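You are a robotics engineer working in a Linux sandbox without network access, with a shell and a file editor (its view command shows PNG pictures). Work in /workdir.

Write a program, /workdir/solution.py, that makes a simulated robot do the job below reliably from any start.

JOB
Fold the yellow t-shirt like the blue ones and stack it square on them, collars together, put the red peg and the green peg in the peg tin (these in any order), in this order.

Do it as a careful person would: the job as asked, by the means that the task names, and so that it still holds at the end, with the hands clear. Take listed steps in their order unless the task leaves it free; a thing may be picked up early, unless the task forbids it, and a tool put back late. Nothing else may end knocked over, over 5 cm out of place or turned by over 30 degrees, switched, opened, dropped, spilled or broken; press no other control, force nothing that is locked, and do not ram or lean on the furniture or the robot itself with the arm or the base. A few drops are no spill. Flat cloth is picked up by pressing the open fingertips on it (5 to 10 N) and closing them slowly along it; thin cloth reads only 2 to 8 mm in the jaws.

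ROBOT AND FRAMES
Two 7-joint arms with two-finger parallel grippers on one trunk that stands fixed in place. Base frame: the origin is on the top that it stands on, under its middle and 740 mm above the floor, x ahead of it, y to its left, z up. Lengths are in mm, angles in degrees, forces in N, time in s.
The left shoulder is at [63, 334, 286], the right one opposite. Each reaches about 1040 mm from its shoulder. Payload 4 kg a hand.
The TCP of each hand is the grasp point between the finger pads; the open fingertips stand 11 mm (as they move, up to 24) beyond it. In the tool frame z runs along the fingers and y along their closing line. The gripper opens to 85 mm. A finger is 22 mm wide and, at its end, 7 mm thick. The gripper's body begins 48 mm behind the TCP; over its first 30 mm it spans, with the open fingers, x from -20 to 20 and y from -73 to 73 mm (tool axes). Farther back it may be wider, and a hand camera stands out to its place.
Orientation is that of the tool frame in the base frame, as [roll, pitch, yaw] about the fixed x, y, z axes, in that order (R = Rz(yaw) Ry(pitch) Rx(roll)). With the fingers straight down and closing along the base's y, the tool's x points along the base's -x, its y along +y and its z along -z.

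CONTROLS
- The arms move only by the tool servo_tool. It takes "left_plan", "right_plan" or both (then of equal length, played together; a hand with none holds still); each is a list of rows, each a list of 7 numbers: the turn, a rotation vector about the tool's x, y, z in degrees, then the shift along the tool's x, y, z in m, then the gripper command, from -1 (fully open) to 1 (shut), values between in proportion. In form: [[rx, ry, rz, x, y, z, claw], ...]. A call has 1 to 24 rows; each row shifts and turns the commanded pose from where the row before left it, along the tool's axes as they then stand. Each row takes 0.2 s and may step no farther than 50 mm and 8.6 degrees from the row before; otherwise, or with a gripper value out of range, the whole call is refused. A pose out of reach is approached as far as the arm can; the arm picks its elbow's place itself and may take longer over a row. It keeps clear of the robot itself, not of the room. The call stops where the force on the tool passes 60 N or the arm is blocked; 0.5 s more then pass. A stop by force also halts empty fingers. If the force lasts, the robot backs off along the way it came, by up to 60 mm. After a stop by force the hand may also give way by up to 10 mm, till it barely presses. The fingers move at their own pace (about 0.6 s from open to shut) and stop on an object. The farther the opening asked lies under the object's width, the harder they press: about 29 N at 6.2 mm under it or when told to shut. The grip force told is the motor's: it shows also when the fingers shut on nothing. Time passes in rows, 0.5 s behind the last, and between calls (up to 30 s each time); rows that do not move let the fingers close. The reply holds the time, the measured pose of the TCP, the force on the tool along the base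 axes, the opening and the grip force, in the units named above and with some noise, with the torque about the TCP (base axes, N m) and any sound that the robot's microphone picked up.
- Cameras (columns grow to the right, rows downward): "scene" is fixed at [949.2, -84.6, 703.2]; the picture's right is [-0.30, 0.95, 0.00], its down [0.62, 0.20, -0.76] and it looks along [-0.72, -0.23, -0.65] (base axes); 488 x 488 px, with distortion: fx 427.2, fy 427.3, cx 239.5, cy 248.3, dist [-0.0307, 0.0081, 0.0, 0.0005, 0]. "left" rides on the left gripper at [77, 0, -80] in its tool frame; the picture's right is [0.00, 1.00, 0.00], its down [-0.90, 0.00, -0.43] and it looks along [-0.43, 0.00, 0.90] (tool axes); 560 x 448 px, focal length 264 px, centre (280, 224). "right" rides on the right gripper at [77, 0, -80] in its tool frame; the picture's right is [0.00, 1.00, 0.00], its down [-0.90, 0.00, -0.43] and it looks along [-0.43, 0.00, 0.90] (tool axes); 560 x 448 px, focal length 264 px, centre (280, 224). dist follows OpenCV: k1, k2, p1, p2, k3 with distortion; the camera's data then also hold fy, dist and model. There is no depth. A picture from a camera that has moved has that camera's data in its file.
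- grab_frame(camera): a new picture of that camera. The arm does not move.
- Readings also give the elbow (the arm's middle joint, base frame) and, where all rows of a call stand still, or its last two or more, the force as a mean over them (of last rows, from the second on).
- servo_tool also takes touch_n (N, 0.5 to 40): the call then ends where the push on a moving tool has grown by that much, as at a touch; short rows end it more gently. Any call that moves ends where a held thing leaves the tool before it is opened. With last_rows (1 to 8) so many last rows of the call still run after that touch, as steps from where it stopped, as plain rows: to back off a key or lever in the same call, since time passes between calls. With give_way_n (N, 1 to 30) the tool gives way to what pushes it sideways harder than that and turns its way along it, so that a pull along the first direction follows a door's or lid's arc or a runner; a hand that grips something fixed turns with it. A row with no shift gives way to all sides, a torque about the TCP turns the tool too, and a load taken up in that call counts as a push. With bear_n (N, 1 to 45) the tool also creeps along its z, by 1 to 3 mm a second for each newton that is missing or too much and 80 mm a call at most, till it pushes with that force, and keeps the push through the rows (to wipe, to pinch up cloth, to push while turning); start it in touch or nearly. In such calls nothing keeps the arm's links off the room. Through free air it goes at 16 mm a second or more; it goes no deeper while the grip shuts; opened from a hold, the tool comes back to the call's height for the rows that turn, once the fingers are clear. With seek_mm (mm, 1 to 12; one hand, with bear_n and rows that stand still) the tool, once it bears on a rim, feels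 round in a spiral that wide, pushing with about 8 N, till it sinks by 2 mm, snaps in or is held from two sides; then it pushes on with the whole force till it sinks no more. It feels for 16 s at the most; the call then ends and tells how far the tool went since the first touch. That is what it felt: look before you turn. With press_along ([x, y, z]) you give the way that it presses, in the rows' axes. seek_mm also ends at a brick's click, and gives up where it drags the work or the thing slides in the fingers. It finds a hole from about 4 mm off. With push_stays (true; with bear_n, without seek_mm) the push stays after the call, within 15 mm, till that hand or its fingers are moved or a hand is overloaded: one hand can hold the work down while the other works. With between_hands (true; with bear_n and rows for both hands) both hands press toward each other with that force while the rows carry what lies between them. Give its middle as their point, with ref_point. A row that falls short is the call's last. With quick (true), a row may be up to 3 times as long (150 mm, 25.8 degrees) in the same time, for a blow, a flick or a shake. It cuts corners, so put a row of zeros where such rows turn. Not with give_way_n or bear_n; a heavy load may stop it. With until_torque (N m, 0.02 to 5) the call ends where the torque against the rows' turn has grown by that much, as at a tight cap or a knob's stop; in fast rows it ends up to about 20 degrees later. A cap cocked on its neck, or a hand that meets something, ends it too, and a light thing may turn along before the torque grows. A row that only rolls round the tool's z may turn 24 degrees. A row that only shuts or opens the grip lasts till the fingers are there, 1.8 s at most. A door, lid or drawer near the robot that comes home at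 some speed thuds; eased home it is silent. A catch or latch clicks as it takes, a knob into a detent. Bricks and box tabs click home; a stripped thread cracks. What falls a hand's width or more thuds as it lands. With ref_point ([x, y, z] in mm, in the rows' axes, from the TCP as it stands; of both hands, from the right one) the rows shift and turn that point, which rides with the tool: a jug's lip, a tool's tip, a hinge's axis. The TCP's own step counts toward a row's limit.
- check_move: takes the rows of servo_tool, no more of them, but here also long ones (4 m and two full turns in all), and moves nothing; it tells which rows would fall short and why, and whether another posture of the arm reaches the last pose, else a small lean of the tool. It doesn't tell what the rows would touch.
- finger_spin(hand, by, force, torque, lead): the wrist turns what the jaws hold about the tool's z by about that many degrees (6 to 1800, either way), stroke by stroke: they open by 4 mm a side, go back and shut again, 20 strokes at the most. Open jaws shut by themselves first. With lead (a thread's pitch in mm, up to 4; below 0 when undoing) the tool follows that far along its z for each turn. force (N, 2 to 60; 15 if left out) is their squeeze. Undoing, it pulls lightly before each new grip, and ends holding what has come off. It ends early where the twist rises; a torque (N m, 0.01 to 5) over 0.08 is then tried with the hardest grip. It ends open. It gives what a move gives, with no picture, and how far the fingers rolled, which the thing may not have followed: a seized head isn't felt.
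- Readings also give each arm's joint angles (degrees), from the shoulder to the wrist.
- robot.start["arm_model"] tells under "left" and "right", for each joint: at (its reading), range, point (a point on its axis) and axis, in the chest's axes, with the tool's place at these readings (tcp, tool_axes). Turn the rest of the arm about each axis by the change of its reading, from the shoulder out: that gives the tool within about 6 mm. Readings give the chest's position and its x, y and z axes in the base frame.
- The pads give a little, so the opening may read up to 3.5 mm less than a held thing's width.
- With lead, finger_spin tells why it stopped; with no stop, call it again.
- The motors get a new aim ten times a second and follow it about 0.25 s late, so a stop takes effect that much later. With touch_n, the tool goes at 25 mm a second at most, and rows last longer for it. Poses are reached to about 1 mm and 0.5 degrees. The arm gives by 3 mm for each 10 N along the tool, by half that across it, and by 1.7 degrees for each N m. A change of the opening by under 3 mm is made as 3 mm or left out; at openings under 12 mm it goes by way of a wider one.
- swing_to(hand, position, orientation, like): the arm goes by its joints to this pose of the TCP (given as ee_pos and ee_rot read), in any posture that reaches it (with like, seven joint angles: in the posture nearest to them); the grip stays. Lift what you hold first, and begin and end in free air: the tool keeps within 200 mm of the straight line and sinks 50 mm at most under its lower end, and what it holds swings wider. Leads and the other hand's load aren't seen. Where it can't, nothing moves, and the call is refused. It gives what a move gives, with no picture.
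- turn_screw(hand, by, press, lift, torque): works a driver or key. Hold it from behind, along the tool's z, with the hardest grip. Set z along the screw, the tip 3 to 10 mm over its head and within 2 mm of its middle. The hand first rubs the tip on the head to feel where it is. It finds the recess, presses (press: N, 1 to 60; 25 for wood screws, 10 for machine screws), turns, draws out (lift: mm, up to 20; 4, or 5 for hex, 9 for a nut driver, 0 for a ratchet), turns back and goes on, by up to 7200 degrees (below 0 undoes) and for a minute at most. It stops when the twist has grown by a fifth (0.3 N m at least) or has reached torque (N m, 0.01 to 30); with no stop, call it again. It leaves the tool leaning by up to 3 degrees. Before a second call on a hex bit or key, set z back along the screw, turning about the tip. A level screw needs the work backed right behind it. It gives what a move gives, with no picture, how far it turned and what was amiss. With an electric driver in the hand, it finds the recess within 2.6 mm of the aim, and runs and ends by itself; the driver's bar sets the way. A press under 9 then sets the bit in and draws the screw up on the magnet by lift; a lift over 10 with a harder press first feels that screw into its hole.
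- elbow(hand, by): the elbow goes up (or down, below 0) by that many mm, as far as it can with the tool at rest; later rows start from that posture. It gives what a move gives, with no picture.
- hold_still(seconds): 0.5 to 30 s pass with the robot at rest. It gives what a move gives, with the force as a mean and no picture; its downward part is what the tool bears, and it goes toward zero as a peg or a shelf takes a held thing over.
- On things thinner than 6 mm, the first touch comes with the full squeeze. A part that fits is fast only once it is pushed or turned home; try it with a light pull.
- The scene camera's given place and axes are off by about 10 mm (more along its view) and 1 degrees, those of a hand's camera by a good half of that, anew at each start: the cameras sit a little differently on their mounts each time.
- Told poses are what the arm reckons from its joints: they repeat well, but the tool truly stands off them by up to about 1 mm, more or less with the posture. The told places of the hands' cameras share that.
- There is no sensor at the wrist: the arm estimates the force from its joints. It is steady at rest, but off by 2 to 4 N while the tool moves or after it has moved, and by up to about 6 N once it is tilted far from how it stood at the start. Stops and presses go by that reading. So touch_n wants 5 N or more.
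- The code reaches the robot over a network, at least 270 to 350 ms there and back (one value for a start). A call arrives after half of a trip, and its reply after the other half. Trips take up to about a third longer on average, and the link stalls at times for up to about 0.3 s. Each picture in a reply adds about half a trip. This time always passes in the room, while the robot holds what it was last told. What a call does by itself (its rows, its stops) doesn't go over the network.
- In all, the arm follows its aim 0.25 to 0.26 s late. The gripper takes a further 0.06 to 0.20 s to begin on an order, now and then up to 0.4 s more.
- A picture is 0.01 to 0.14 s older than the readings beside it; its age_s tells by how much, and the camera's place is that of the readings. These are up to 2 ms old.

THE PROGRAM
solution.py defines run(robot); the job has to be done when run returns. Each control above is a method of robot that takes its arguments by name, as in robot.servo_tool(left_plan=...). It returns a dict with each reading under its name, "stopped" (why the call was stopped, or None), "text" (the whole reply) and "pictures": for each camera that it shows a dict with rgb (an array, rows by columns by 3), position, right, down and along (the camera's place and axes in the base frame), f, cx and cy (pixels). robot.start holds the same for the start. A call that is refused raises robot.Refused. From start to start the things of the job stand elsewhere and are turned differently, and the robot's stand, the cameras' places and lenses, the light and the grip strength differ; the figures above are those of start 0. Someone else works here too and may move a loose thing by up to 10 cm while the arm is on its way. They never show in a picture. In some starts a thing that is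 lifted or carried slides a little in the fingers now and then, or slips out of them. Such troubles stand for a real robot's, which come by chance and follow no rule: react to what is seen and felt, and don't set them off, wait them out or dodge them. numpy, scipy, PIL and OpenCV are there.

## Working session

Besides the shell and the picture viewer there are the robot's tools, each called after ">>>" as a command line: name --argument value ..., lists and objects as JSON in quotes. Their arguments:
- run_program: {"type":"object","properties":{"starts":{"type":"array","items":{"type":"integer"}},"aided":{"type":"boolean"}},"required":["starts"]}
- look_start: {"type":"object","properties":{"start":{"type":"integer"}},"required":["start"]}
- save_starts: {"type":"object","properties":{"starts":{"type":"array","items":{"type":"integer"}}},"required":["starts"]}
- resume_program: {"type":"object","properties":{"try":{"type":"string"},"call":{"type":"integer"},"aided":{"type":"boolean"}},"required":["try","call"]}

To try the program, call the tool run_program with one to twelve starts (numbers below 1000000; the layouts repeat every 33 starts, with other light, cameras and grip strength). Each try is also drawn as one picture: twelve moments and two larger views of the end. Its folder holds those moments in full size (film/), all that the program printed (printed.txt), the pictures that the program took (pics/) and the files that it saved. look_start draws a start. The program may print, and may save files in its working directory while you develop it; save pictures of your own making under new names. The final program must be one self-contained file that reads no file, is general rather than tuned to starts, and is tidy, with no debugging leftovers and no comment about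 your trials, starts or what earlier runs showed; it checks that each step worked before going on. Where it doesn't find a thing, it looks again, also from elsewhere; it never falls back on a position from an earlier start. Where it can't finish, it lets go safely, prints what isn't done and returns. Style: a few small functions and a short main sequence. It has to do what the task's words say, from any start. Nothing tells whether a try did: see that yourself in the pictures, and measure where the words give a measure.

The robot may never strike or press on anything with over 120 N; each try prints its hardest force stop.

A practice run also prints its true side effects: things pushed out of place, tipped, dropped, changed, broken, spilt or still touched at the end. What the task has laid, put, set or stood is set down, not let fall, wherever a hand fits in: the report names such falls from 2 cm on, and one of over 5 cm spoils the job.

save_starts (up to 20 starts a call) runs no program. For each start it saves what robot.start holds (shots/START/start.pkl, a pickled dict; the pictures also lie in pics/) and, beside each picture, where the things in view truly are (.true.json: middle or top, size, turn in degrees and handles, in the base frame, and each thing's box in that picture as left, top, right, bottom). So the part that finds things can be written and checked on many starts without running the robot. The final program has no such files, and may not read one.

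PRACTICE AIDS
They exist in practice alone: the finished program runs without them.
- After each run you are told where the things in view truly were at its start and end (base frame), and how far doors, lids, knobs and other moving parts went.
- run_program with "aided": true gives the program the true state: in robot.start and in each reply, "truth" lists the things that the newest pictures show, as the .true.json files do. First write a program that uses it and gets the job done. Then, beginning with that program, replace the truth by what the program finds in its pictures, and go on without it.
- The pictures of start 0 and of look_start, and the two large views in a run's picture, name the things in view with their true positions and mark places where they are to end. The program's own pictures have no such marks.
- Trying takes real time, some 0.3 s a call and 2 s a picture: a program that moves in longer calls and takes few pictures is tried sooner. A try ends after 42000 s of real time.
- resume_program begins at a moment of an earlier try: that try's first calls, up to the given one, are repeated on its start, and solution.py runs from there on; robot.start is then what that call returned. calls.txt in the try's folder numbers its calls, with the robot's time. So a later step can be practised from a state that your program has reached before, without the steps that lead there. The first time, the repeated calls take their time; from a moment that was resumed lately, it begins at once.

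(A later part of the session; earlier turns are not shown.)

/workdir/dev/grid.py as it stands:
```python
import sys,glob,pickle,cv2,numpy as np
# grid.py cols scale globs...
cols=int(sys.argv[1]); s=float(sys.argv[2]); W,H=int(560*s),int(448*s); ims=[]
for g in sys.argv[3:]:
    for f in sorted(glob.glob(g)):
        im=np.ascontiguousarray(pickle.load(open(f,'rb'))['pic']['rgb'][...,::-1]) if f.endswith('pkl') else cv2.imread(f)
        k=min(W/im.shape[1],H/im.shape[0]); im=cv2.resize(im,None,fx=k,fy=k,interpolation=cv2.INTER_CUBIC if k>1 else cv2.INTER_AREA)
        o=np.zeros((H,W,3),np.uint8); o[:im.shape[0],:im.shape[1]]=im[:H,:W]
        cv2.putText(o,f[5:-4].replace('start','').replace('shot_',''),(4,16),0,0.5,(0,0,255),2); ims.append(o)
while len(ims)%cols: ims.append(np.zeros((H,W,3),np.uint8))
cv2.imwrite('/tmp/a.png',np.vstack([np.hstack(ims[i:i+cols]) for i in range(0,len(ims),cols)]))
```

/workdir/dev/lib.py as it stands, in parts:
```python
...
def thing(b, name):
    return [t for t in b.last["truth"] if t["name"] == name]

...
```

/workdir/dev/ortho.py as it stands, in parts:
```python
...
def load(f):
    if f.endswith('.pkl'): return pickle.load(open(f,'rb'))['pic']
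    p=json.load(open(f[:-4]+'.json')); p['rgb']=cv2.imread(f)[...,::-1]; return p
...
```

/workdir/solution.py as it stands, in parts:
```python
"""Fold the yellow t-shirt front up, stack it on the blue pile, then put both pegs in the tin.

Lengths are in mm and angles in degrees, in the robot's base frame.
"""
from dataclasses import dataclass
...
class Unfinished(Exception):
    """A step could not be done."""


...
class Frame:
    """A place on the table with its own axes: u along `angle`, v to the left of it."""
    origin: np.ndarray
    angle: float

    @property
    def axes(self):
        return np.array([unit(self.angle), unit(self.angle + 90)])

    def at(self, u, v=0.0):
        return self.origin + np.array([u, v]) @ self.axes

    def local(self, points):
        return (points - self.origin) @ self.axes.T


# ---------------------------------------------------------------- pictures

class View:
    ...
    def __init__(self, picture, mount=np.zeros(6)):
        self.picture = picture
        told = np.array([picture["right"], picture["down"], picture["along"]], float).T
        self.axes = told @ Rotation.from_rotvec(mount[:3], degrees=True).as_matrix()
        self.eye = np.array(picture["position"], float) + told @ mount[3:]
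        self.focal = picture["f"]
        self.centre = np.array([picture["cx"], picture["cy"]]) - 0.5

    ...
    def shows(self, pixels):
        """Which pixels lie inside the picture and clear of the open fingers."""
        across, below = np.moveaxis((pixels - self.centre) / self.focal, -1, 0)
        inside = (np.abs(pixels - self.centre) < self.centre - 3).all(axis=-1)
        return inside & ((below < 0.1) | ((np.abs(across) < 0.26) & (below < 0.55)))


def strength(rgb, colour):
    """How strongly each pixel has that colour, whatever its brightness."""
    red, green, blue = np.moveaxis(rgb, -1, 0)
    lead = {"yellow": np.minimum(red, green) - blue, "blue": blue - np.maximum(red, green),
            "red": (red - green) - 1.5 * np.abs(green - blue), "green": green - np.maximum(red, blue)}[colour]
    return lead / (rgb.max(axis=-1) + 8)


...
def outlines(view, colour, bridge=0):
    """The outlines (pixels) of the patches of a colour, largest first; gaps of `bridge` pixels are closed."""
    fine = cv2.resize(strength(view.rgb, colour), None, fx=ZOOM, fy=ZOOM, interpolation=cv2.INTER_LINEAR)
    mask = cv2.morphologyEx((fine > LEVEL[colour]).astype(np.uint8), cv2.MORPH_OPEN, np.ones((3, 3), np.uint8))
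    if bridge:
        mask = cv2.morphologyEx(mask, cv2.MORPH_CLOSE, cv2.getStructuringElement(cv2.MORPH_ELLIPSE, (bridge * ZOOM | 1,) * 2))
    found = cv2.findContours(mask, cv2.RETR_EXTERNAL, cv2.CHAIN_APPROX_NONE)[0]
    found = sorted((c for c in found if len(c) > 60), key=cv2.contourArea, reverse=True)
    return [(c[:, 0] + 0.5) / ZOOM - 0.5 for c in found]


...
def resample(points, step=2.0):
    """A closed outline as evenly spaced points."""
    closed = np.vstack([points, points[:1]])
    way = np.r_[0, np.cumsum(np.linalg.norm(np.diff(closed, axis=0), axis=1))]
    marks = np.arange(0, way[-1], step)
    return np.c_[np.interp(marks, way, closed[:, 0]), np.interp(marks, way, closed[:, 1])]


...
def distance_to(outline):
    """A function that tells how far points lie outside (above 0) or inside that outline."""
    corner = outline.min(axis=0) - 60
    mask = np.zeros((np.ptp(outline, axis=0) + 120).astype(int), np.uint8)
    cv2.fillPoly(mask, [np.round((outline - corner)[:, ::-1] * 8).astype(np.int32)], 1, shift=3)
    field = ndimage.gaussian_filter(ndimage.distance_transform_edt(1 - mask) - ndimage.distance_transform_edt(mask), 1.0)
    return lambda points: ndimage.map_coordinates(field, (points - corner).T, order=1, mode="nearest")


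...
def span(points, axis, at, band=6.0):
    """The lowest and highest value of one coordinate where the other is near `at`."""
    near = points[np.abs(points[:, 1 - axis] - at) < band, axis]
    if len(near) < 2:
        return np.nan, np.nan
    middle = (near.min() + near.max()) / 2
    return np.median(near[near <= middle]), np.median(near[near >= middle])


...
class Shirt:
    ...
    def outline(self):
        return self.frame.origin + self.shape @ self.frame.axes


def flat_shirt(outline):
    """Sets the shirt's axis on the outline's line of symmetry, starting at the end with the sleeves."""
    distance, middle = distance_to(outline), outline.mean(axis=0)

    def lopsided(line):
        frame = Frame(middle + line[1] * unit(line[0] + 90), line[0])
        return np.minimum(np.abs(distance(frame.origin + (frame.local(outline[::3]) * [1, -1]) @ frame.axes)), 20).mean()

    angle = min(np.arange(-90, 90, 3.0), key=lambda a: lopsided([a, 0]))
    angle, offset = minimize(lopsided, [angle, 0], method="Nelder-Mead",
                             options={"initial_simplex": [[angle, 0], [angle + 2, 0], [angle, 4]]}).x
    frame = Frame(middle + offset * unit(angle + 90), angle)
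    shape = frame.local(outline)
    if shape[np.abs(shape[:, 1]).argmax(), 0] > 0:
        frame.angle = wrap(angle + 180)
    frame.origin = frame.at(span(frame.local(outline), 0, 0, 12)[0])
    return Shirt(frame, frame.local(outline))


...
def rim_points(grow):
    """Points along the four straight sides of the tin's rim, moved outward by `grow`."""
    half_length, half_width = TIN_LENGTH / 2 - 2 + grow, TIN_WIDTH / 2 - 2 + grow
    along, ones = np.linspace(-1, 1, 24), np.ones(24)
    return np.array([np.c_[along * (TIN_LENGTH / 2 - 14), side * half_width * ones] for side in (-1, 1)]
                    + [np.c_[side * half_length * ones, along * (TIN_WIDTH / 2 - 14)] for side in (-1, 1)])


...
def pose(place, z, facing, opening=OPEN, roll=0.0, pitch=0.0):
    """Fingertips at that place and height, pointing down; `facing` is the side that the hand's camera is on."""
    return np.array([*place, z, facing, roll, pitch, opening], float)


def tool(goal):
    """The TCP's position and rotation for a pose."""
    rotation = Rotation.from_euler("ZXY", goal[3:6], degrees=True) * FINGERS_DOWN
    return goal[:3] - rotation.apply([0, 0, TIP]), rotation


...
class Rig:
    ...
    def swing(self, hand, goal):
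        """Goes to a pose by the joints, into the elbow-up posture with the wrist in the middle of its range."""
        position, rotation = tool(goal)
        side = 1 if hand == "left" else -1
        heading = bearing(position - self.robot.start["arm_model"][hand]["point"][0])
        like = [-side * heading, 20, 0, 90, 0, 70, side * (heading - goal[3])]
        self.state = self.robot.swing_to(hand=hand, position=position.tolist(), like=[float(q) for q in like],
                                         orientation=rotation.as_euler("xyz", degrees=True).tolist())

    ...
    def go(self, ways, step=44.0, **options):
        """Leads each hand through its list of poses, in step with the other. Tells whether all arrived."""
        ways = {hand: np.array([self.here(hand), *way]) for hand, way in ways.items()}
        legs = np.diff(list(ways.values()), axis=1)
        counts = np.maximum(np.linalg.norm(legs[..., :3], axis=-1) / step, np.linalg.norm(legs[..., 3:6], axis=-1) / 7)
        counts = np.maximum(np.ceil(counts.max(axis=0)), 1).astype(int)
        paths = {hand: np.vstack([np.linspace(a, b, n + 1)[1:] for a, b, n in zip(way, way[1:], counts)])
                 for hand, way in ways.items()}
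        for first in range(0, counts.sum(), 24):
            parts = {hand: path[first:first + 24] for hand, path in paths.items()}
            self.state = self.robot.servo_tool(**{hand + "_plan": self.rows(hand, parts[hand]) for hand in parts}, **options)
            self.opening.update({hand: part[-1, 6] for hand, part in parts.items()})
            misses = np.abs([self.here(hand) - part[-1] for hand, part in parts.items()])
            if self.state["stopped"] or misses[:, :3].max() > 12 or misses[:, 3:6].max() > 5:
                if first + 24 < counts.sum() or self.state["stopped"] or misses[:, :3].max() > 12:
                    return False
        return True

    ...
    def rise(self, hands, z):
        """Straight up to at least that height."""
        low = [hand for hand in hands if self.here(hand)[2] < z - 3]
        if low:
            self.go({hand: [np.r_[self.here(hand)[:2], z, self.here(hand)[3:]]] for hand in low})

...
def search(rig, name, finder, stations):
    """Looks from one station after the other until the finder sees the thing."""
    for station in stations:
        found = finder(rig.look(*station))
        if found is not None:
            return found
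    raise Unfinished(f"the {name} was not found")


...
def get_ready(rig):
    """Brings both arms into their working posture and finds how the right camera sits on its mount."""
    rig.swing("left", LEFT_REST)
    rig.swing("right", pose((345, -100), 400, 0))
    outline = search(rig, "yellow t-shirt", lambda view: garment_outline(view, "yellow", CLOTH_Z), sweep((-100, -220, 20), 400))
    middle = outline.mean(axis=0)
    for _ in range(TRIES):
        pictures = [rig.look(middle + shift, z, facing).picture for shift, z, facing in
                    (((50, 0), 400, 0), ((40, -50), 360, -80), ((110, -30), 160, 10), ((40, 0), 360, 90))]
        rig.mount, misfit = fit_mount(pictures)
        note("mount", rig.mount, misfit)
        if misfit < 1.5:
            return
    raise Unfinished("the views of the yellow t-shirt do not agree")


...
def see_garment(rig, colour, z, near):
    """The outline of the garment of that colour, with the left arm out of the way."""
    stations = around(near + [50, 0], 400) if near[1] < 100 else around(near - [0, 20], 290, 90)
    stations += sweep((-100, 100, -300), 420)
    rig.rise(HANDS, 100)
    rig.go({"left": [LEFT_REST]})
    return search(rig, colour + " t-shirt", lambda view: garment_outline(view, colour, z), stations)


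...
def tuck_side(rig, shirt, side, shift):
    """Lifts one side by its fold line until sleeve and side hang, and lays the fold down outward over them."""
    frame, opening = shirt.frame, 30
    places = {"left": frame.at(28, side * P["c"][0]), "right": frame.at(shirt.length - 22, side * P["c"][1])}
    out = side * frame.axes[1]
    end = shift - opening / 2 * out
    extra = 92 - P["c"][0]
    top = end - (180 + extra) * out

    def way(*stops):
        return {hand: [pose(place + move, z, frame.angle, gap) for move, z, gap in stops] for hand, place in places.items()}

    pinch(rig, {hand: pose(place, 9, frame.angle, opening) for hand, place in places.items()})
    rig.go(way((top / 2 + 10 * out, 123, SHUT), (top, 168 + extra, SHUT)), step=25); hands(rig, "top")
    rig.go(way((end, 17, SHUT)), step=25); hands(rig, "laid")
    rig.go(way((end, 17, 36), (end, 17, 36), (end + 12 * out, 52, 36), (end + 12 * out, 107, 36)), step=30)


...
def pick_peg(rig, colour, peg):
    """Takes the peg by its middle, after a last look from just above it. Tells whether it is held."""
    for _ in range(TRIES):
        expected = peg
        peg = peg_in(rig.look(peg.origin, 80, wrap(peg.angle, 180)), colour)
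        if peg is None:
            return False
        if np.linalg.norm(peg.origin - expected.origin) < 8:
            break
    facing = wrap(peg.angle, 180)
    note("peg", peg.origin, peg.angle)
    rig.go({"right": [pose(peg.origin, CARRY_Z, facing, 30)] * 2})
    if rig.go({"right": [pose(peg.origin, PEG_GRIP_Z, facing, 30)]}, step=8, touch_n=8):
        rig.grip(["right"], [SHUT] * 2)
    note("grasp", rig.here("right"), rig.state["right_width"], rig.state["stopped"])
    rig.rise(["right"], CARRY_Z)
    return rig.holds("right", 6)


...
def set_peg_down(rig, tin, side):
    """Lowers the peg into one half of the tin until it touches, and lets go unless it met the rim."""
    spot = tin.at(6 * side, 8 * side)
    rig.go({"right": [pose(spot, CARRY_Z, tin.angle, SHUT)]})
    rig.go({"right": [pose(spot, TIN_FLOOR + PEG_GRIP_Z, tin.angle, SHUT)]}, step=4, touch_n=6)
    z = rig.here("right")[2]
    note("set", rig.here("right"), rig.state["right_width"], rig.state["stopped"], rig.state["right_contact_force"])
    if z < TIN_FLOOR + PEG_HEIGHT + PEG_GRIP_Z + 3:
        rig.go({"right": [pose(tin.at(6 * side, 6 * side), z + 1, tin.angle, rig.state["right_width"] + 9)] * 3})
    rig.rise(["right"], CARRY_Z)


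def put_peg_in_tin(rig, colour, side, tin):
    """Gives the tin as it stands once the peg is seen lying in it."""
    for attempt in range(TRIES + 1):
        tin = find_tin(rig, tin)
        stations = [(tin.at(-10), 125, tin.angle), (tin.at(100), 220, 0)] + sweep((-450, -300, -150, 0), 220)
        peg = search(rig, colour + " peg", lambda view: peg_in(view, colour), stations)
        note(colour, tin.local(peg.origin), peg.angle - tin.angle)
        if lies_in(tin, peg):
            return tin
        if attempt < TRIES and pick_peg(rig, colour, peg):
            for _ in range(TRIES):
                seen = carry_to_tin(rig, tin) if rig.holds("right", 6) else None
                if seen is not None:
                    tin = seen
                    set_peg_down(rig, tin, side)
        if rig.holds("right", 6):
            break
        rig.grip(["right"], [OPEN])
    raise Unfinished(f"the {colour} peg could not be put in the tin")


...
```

View /tmp/a.png

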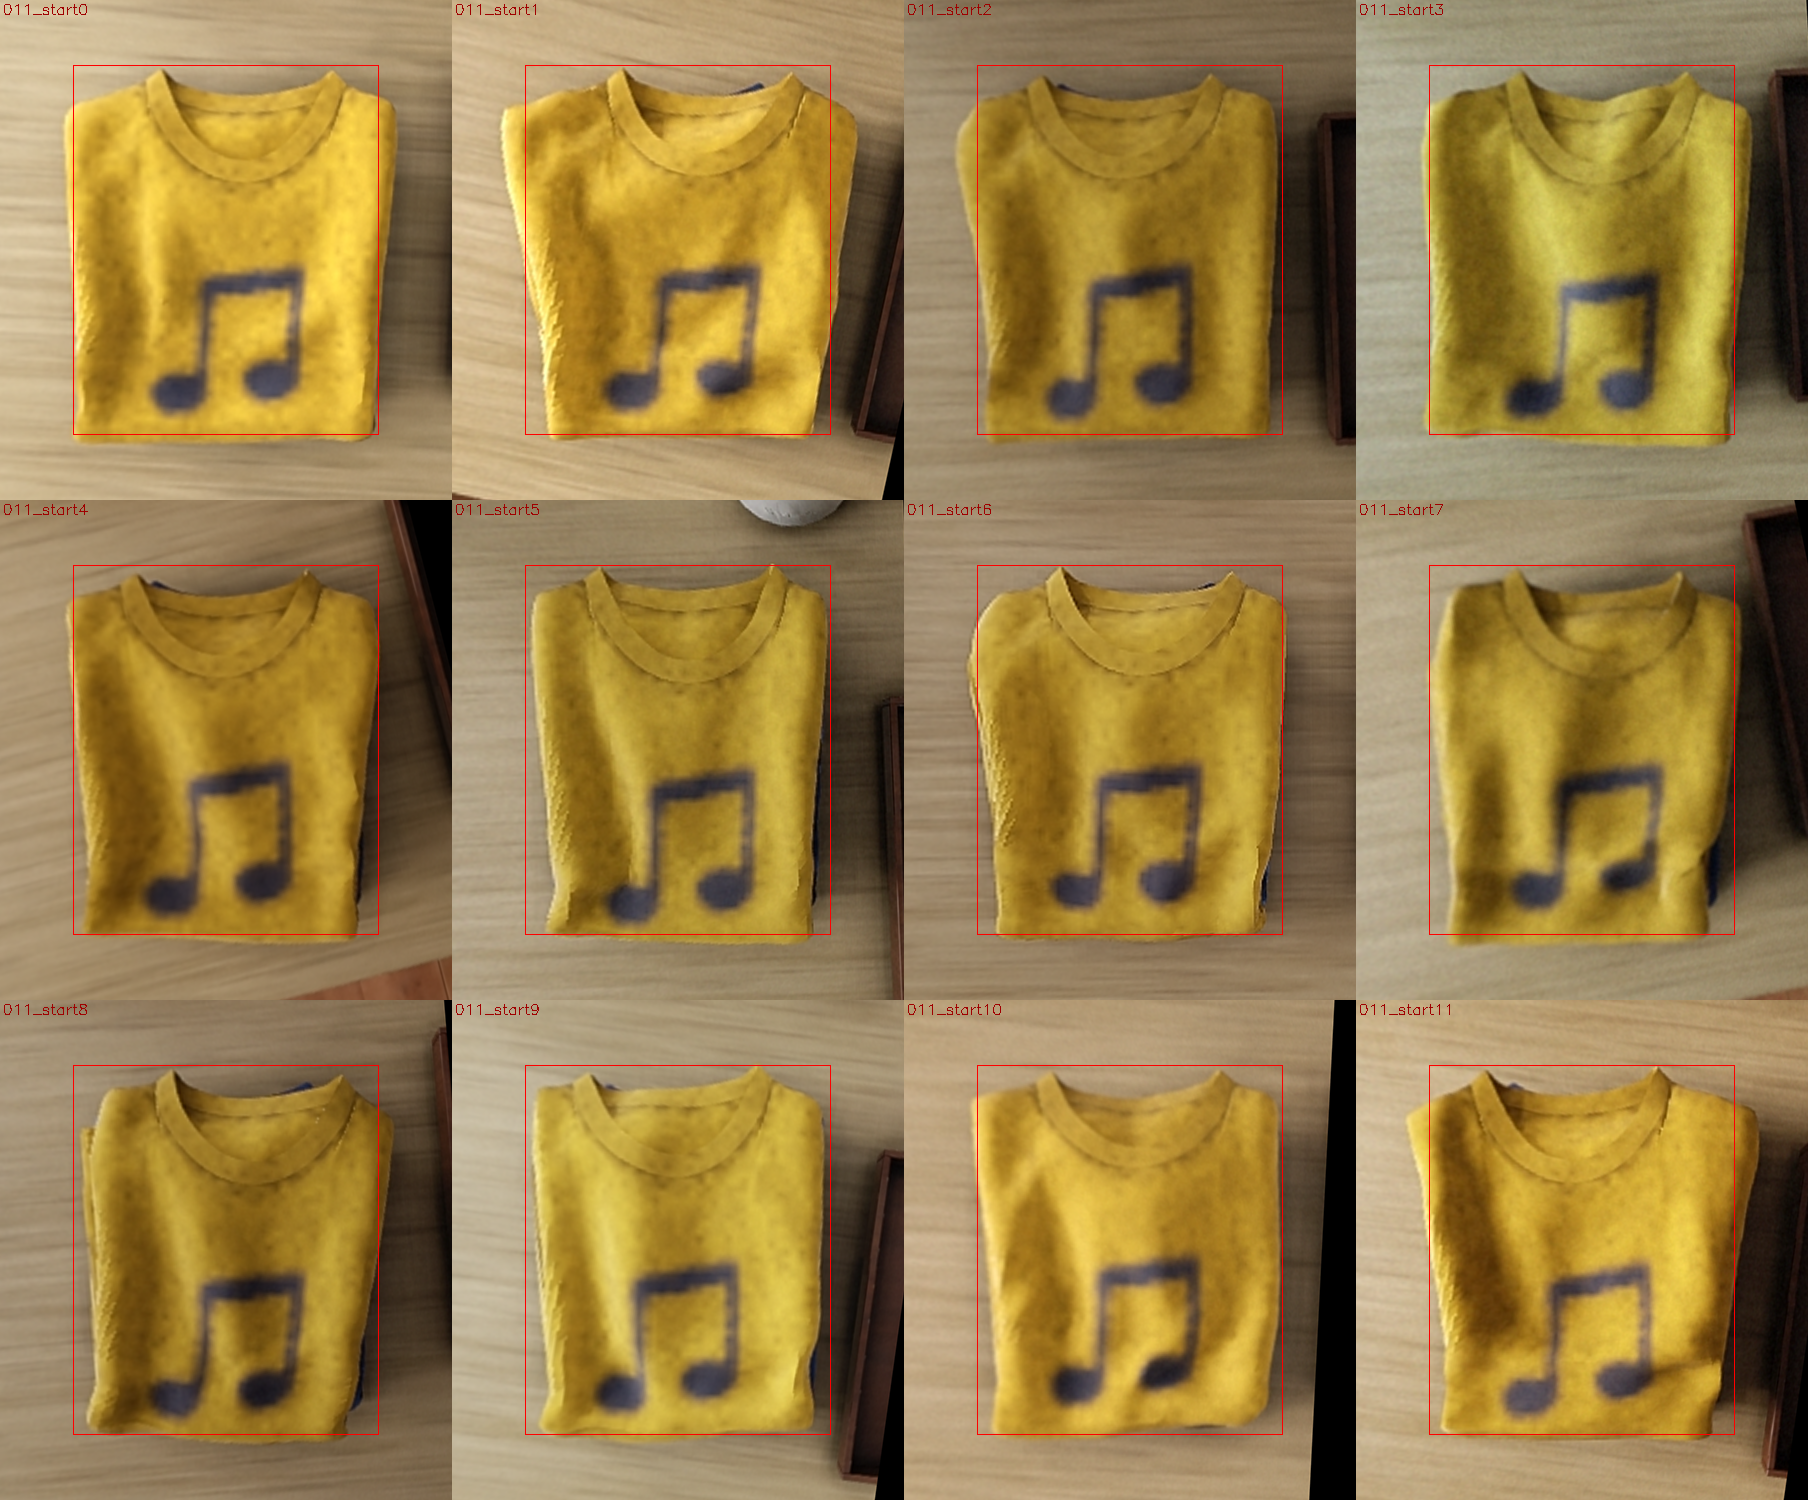

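```bash
cd /workdir; for s in 7 10; do grep -v "shot\| | l " runs/011_start$s/log.txt | tail -n +7 | cut -c1-190; done; python3 dev/grid.py 4 0.9 runs/011_start{0,3,4,5}/shot_15* runs/011_start{0,3,4,5}/shot_16* runs/011_start{0,3,4,5}/shot_13*
```

```text
145/3552 top [-1.1  7.8] -2.41 230.36 176.96 [ -0.7 -91.2] [230.4  99.7]
162/3596 rim [ 332.  -475.3    0.9] [1.6 1.4 1.  1.6]
167/3613 rim [ 332.  -474.6    0.9] [1.7 1.4 1.1 1.8]
174/3630 red [173.4  -7. ] -141.24
177/3639 peg [ 502.6 -481.5] -139.97
183/3659 grasp [ 502.2 -481.8    5.4   40.1    0.2   -0.     0. ] 16.0 None
187/3675 rim [ 333.  -474.9    1.3] [1.8 0.9 1.6]
191/3693 set [ 327.1 -483.6    9.2    1.3   -0.     0.     0. ] 16.0 None [1.9, -0.9, 1.7]
198/3721 rim [ 331.9 -474.7    1.1] [1.8 1.5 1.  1.8]
203/3737 red [-5.8 -7.9] -179.89
204/3748 rim [ 331.9 -474.5    1. ] [1.8 1.5 1.1 1.8]
212/3773 green [152.2 139.8] 14.54
216/3785 peg [ 481.3 -334.4] 15.67
223/3805 grasp [ 480.9 -334.6    5.2   15.7   -0.2    0.2    0. ] 0.0 None
230/3830 rim [ 332.  -474.8    1.1] [1.8 1.4 1.1 1.8]
238/3852 green [129.9 218. ] 12.47
241/3862 peg [ 458.8 -255.9] 13.81
248/3880 grasp [ 458.5 -255.9    5.4   13.9   -0.1   -0.1    0. ] 15.6 None
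252/3897 rim [ 332.9 -474.8    1.1] [1.8 0.8 1.6]
257/3914 GO False stopped in row 10 (right hand): the force on the tool changed by as much as was asked; the commanded pose now lies on the row's line, as far along as the tool got [] {'righ
257/3914 set [ 338.6 -466.1   21.5    1.2    0.2   -0.1    0. ] 15.6 stopped in row 10 (right hand): the force on the tool changed by as much as was asked; the commanded pose now lies on the
263/3936 rim [ 331.8 -474.6    1.1] [1.8 1.8 1.  1.8]
268/3951 green [10.2  8. ] 356.92
143/3239 GO False None ['right hand out of reach, approached as far as the arm can: row 13 (row 13: joint 4 at its end (1 is at the shoulder); short by 8.0 mm and 7.0 degrees)'] {'right': (a
150/3259 GO False None ['right hand out of reach, approached as far as the arm can: row 3 (row 3: joint 4, 6 at its end (1 is at the shoulder); short by 40.0 mm and 0.0 degrees)'] {'right': 
150/3261 top [ 0.5 -1.6] 1.86 221.14 175.25 [ -0.3 -95.4] [226.6  92.3]
166/3310 rim [ 331.3 -475.7    0.7] [1.8 2.  1.5 1.8]
172/3331 rim [ 330.9 -475.4    0.8] [1.8 2.  1.5 1.9]
181/3353 red [147.  -41.3] 23.04
184/3362 peg [ 474.8 -514.9] 23.84
190/3378 grasp [ 474.5 -514.7    4.9   23.7    0.1   -0.     0. ] 0.0 None
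197/3403 rim [ 331.  -475.3    0.8] [1.8 2.  1.6 1.9]
205/3429 red [158.4  20.8] 22.3
208/3440 peg [ 486.3 -454.1] 23.15
214/3459 grasp [ 485.9 -454.3    4.3   23.1    0.     0.2    0. ] 15.6 None
218/3479 rim [ 333.3 -476.8    2.2] [1.9 1.6 2. ]
223/3496 set [ 327.3 -484.9    8.3    2.5   -0.2   -0.1    0. ] 15.6 None [1.4, -0.6, -1.9]
229/3522 rim [ 330.8 -475.4    0.9] [1.9 2.  1.5 1.9]
234/3539 red [-4.4 -7.3] 2.14
236/3548 rim [ 330.9 -475.1    0.9] [1.9 2.  1.6 1.9]
242/3562 green [ 46.6 154.8] 5.68
244/3569 peg [ 374.  -322.2] 6.79
251/3585 grasp [ 374.  -322.5    5.1    7.    -0.    -0.2    0. ] 15.6 None
255/3600 rim [ 333.6 -476.8    2.2] [1.9 1.6 2. ]
259/3612 GO False stopped in row 9 (right hand): the force on the tool changed by as much as was asked; the commanded pose now lies on the row's line, as far along as the tool got [] {'right
259/3612 set [ 339.4 -468.5   25.     2.2    0.1   -0.1    0. ] 15.6 stopped in row 9 (right hand): the force on the tool changed by as much as was asked; the commanded pose now lies on the 
265/3635 rim [ 330.9 -474.9    0.9] [1.9 2.  1.4 1.9]
271/3647 green [ 4.5 20.5] 171.45
```

View /tmp/a.png

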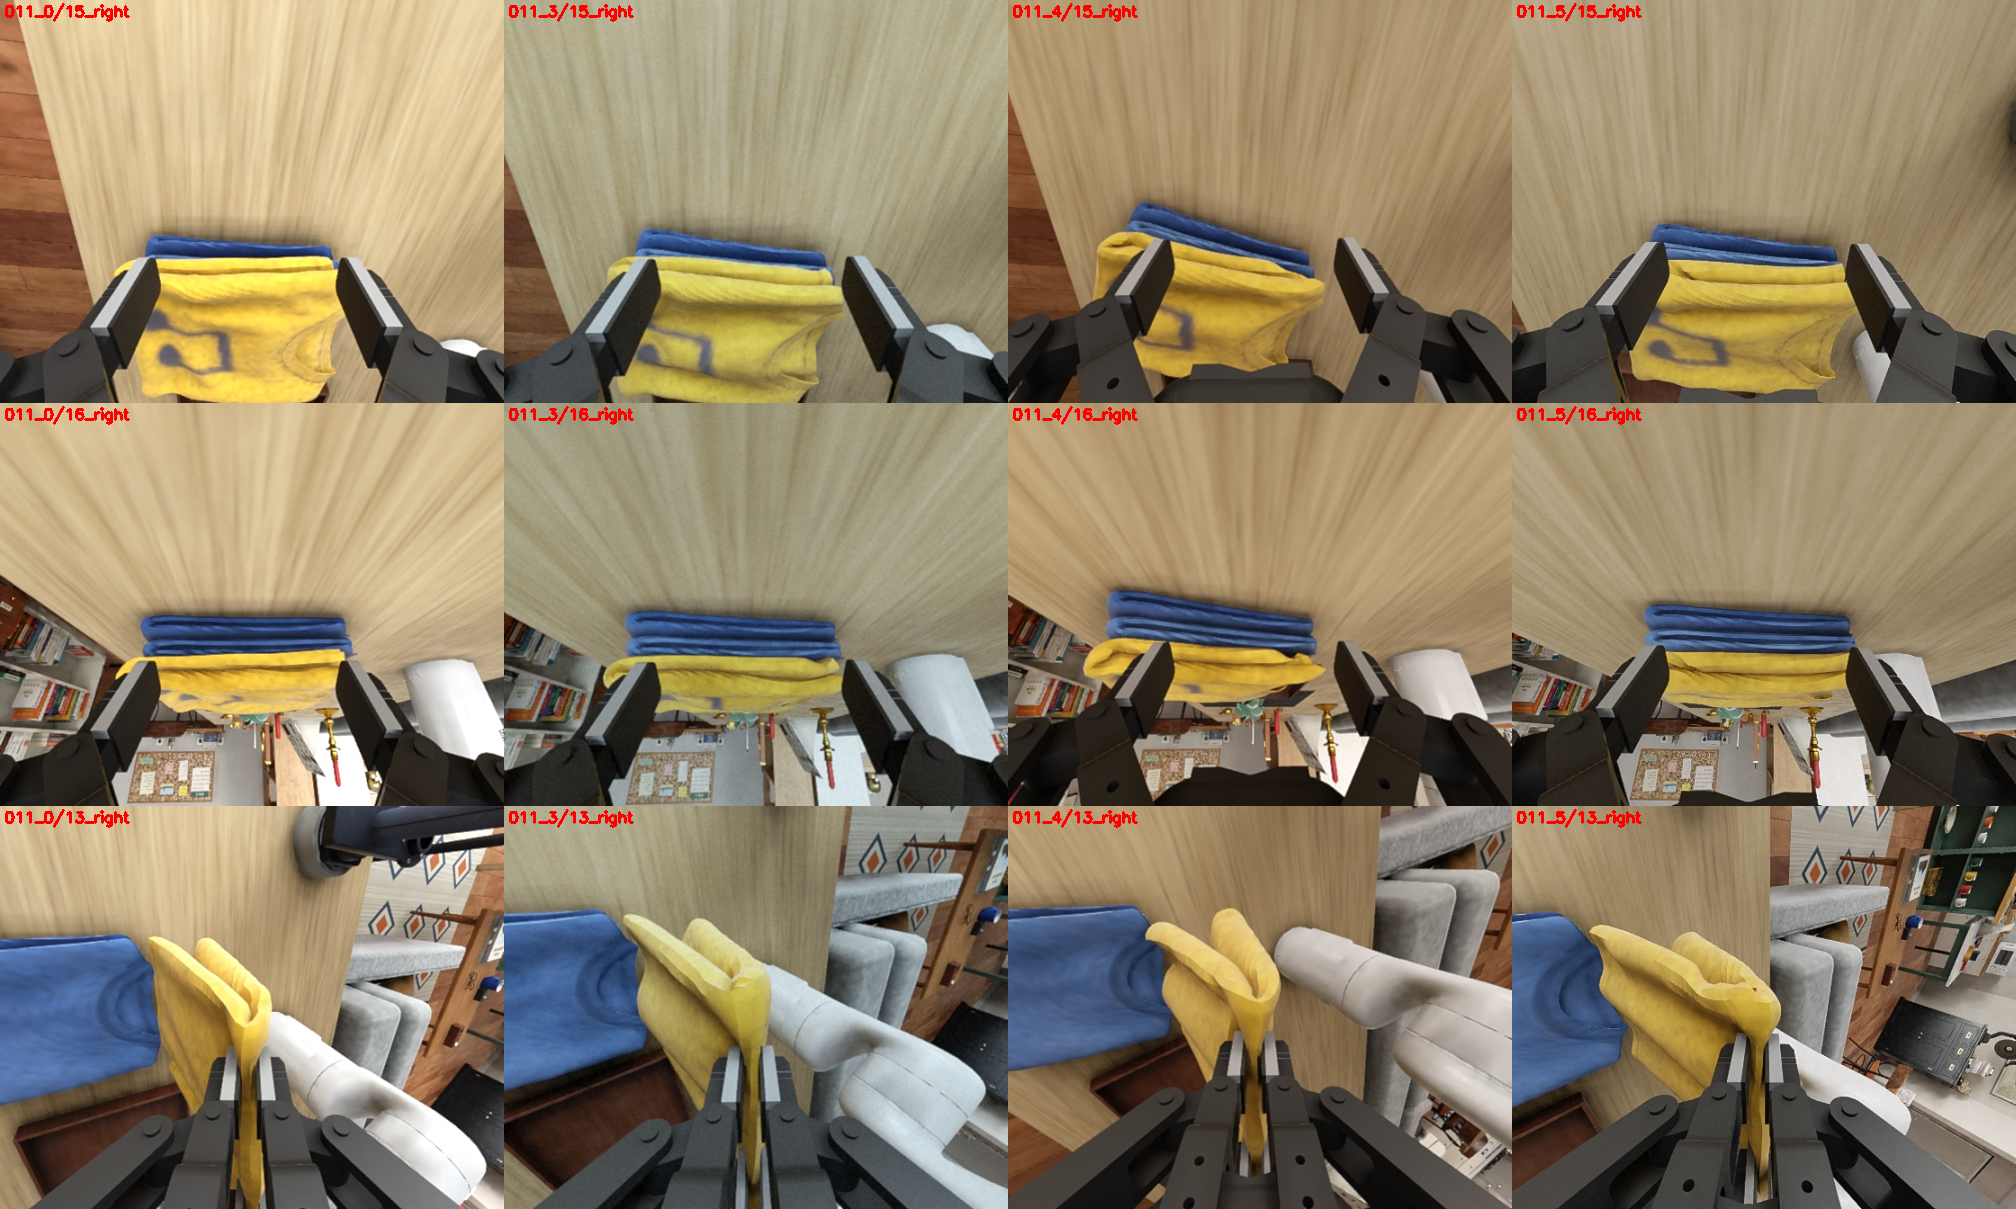

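```bash
cd /workdir; mkdir -p dev/old && cp dev/p_*.py dev/hooks.py dev/old/; cat > dev/final.py <<'EOF'
"""Fold the yellow t-shirt front up, stack it on the blue pile, then put both pegs in the tin.

Lengths are in mm and angles in degrees, in the robot's base frame. All looking is done with the right hand's camera.
"""
from dataclasses import dataclass

import cv2
import numpy as np
from scipy import ndimage
from scipy.optimize import least_squares, minimize
from scipy.spatial.transform import Rotation

HANDS = ("left", "right")
OPEN, SHUT = 85.0, 0.0
TIP = 23.0                                      # from the TCP to the tips of nearly closed fingers
TRIES = 4

CLOTH_Z, PILE_TOP = 3.0, 42.0
CREASE = 90.0                                   # from the shirt's middle line to each side fold
PEG_LENGTH, PEG_HEIGHT = 82.0, 16.0
TIN_LENGTH, TIN_WIDTH, TIN_HEIGHT, TIN_FLOOR = 125.0, 75.0, 40.0, 4.0
PEG_GRIP_Z = 5.0                                # the fingertips' height over a gripped peg's underside
CARRY_Z = TIN_HEIGHT + PEG_GRIP_Z + 7

# Where a search of the table's right, middle and left part begins.
RIGHT_PART, MIDDLE_PART, LEFT_PART = np.array([[380.0, -430.0], [300.0, -100.0], [330.0, 240.0]])
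LEVEL = {"yellow": 0.37, "blue": 0.08, "red": 0.2, "green": 0.14}


class Unfinished(Exception):
    """A step could not be done."""


# ---------------------------------------------------------------- geometry

def unit(angle):
    return np.array([np.cos(np.radians(angle)), np.sin(np.radians(angle))])


def bearing(vector):
    return np.degrees(np.arctan2(vector[1], vector[0]))


def wrap(angle, period=360.0):
    return (angle + period / 2) % period - period / 2


@dataclass
class Frame:
    """A place on the table with its own axes: u along `angle`, v to the left of it."""
    origin: np.ndarray
    angle: float

    @property
    def axes(self):
        return np.array([unit(self.angle), unit(self.angle + 90)])

    def at(self, u, v=0.0):
        return self.origin + np.array([u, v]) @ self.axes

    def local(self, points):
        return (points - self.origin) @ self.axes.T

    def placed(self, points):
        return self.origin + points @ self.axes


def area(points):
    return cv2.contourArea(points.astype(np.float32))


def resample(points, step):
    """A closed outline as evenly spaced points."""
    closed = np.vstack([points, points[:1]])
    way = np.r_[0, np.cumsum(np.linalg.norm(np.diff(closed, axis=0), axis=1))]
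    marks = np.arange(0, way[-1], step)
    return np.c_[np.interp(marks, way, closed[:, 0]), np.interp(marks, way, closed[:, 1])]


def distance_to(outline):
    """A function that tells how far points lie outside (above 0) or inside that outline."""
    corner = outline.min(axis=0) - 60
    mask = np.zeros((np.ptp(outline, axis=0) + 120).astype(int), np.uint8)
    cv2.fillPoly(mask, [np.round((outline - corner)[:, ::-1] * 8).astype(np.int32)], 1, shift=3)
    field = ndimage.gaussian_filter(ndimage.distance_transform_edt(1 - mask) - ndimage.distance_transform_edt(mask), 1.0)
    return lambda points: ndimage.map_coordinates(field, (points - corner).T, order=1, mode="nearest")


def span(points, axis, at, band=6.0):
    """The lowest and highest value of one coordinate where the other is near `at`."""
    off = np.abs(points[:, 1 - axis] - at)
    near = points[off < off.min() + band, axis]
    middle = (near.min() + near.max()) / 2
    return np.median(near[near <= middle]), np.median(near[near >= middle])


def descend(cost, guess, steps):
    """The nearest minimum of a cost."""
    return minimize(cost, guess, method="Nelder-Mead", options={"initial_simplex": np.vstack([guess, guess + np.diag(steps)])})


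# ---------------------------------------------------------------- pictures

class View:
    """A hand camera's picture; `mount` is the turn and shift by which the camera is off its told place."""

    def __init__(self, picture, mount):
        self.picture = picture
        told = np.array([picture["right"], picture["down"], picture["along"]], float).T
        self.axes = told @ Rotation.from_rotvec(mount[:3], degrees=True).as_matrix()
        self.eye = np.array(picture["position"], float) + told @ mount[3:]
        self.focal = picture["f"]
        self.centre = np.array([picture["cx"], picture["cy"]]) - 0.5

    @property
    def rgb(self):
        return cv2.GaussianBlur(self.picture["rgb"].astype(np.float32), (0, 0), 0.6)

    def to_plane(self, pixels, z):
        rays = np.c_[(pixels - self.centre) / self.focal, np.ones(len(pixels))] @ self.axes.T
        return self.eye[:2] + rays[:, :2] * ((z - self.eye[2]) / np.minimum(rays[:, 2:], -1e-3))

    def to_pixels(self, points, z):
        seen = (np.insert(points, 2, z, axis=-1) - self.eye) @ self.axes
        return seen[..., :2] / np.maximum(seen[..., 2:], 1.0) * self.focal + self.centre

    def sample(self, image, points, z):
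        pixels = self.to_pixels(points, z)
        return ndimage.map_coordinates(image, [pixels[..., 1], pixels[..., 0]], order=1, mode="nearest")

    def shows(self, pixels):
        """Which pixels lie inside the picture and clear of the open fingers."""
        across, below = np.moveaxis((pixels - self.centre) / self.focal, -1, 0)
        inside = (np.abs(pixels - self.centre) < self.centre - 3).all(axis=-1)
        return inside & ((below < 0.1) | ((np.abs(across) < 0.26) & (below < 0.55)))

    def strength(self, colour):
        """How strongly each pixel has that colour, whatever its brightness."""
        red, green, blue = channels = np.moveaxis(self.rgb, -1, 0)
        lead = {"yellow": np.minimum(red, green) - blue, "blue": blue - np.maximum(red, green),
                "red": (red - green) - 1.5 * np.abs(green - blue), "green": green - np.maximum(red, blue)}[colour]
        return lead / (channels.max(axis=0) + 8)

    def outlines(self, colour, bridge=0, zoom=3):
        """The outlines (pixels) of the patches of a colour, largest first; gaps of `bridge` pixels are closed."""
        mask = cv2.resize(self.strength(colour), None, fx=zoom, fy=zoom) > LEVEL[colour]
        mask = cv2.morphologyEx(mask.astype(np.uint8), cv2.MORPH_OPEN, np.ones((3, 3), np.uint8))
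        mask = cv2.morphologyEx(mask, cv2.MORPH_CLOSE, cv2.getStructuringElement(cv2.MORPH_ELLIPSE, (bridge * zoom | 1,) * 2))
        found = cv2.findContours(mask, cv2.RETR_EXTERNAL, cv2.CHAIN_APPROX_NONE)[0]
        found = sorted((c for c in found if len(c) > 60), key=cv2.contourArea, reverse=True)
        return [(c[:, 0] + 0.5) / zoom - 0.5 for c in found]


def garment_in(view, colour, z):
    """The outline of the garment of that colour if it is wholly in view, else None."""
    for pixels in view.outlines(colour):
        points = view.to_plane(ndimage.gaussian_filter1d(pixels, 2.0, axis=0, mode="wrap"), z)
        if 20e3 < area(points) < 300e3 and view.shows(pixels).mean() > 0.9 and np.abs(points).max() < 900:
            return resample(points, 2.0)
    return None


def fit_mount(whole, others):
    """The camera's error on its mount that makes other pictures of the flat shirt agree with one of all of it."""
    told = View(whole, np.zeros(6))
    distance = distance_to(garment_in(told, "yellow", CLOTH_Z))
    edges = [(picture, pixels[told.shows(pixels)][::8])
             for picture in others for pixels in View(picture, np.zeros(6)).outlines("yellow")[:1]]

    def misfit(mount):
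        points = np.vstack([View(picture, mount).to_plane(pixels, CLOTH_Z) for picture, pixels in edges])
        as_told = told.to_plane(View(whole, mount).to_pixels(points, CLOTH_Z), CLOTH_Z)
        return np.r_[distance(as_told), mount / [1, 1, 1, 5, 5, 5]]

    return robust_fit(misfit, np.zeros(6), (8.0, 1.5))


def robust_fit(misfit, values, scales):
    """The values with the least misfit, outliers aside, and the misfit that four fifths of the points stay under."""
    for scale in scales:
        fit = least_squares(lambda step: misfit(values + step - 1), np.ones(len(values)),
                            loss="cauchy", f_scale=scale, diff_step=0.02)
        values = values + fit.x - 1
    return values, np.percentile(np.abs(fit.fun), 80)


# ---------------------------------------------------------------- the things in a picture

@dataclass
class Garment:
    """An outline with a frame whose u runs along the middle line, from the collar end."""
    frame: Frame
    outline: np.ndarray

    @property
    def shape(self):
        return self.frame.local(self.outline)

    @property
    def length(self):
        return span(self.shape, 0, 0, 50)[1]

    @property
    def width(self):
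        return np.median([np.ptp(span(self.shape, 1, u)) for u in np.linspace(0.2, 0.9, 8) * self.length])

    @property
    def middle(self):
        return self.frame.at(self.length / 2)


def flat_shirt(outline):
    """Sets the frame on the outline's line of symmetry, at the neck: the end with the sleeves."""
    distance, middle = distance_to(outline), outline.mean(axis=0)

    def on_line(line):
        return Frame(middle + line[1] * unit(line[0] + 90), line[0])

    def lopsided(line):
        mirrored = on_line(line).placed(on_line(line).local(outline[::3]) * [1, -1])
        return np.minimum(np.abs(distance(mirrored)), 20).mean()

    guess = min(([angle, 0.0] for angle in np.arange(-90, 90, 3.0)), key=lopsided)
    frame = on_line(descend(lopsided, np.array(guess), [2, 4]).x)
    shape = frame.local(outline)
    if shape[np.abs(shape[:, 1]).argmax(), 0] > 0:
        frame.angle = wrap(frame.angle + 180)
    return Garment(Frame(frame.at(span(frame.local(outline), 0, 0, 12)[0]), frame.angle), outline)


def follow_shirt(shirt, outline, side, shift):
    """The shirt with its new outline, placed by laying all but one side of its former outline on it."""
    distance, kept = distance_to(outline), shirt.shape[side * shirt.shape[:, 1] < 50]

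    def moved(step):
        return Frame(shirt.frame.origin + step[:2], shirt.frame.angle + step[2])

    step, misfit = min((robust_fit(lambda step: distance(moved(step).placed(kept)), np.r_[guess, 0], (20.0, 3.0))
                        for guess in (shift, outline.mean(axis=0) - shirt.outline.mean(axis=0))), key=lambda fit: fit[1])
    if misfit > 20:
        raise Unfinished("the yellow t-shirt lies rumpled")
    return Garment(moved(step), outline)


def folded(outline, toward=None):
    """Sets the frame between the sides of a folded garment. Its collar end is the hollow one, unless `toward` tells."""
    box = cv2.boxPoints(cv2.minAreaRect(outline.astype(np.float32)))
    frame = Frame(box.mean(axis=0), bearing(max(box[1] - box[0], box[2] - box[1], key=np.linalg.norm)))
    if toward is not None:
        frame.angle = toward + wrap(frame.angle - toward, 90)
    for _ in range(2):
        shape = frame.local(outline)
        stations = np.linspace(shape[:, 0].min() + 35, shape[:, 0].max() - 25, 15)
        slope, offset = np.polyfit(stations, [np.mean(span(shape, 1, u)) for u in stations], 1)
        frame = Frame(frame.at(0, offset), frame.angle + np.degrees(np.arctan(slope)))
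    shape = frame.local(outline)
    hollow = np.abs(np.array(span(shape, 0, 0, 20)) - [shape[:, 0].min(), shape[:, 0].max()])
    if toward is None and hollow[1] > hollow[0]:
        frame.angle += 180
    return Garment(Frame(frame.at(frame.local(outline)[:, 0].min()), wrap(frame.angle)), outline)


def shirt_lies_along(view, outline, z):
    """Whether the yellow shirt's edge, as far as it is in view, still runs along that outline."""
    points = np.mgrid[outline[:, 0].min() - 24:outline[:, 0].max() + 24:4, outline[:, 1].min() - 24:outline[:, 1].max() + 24:4]
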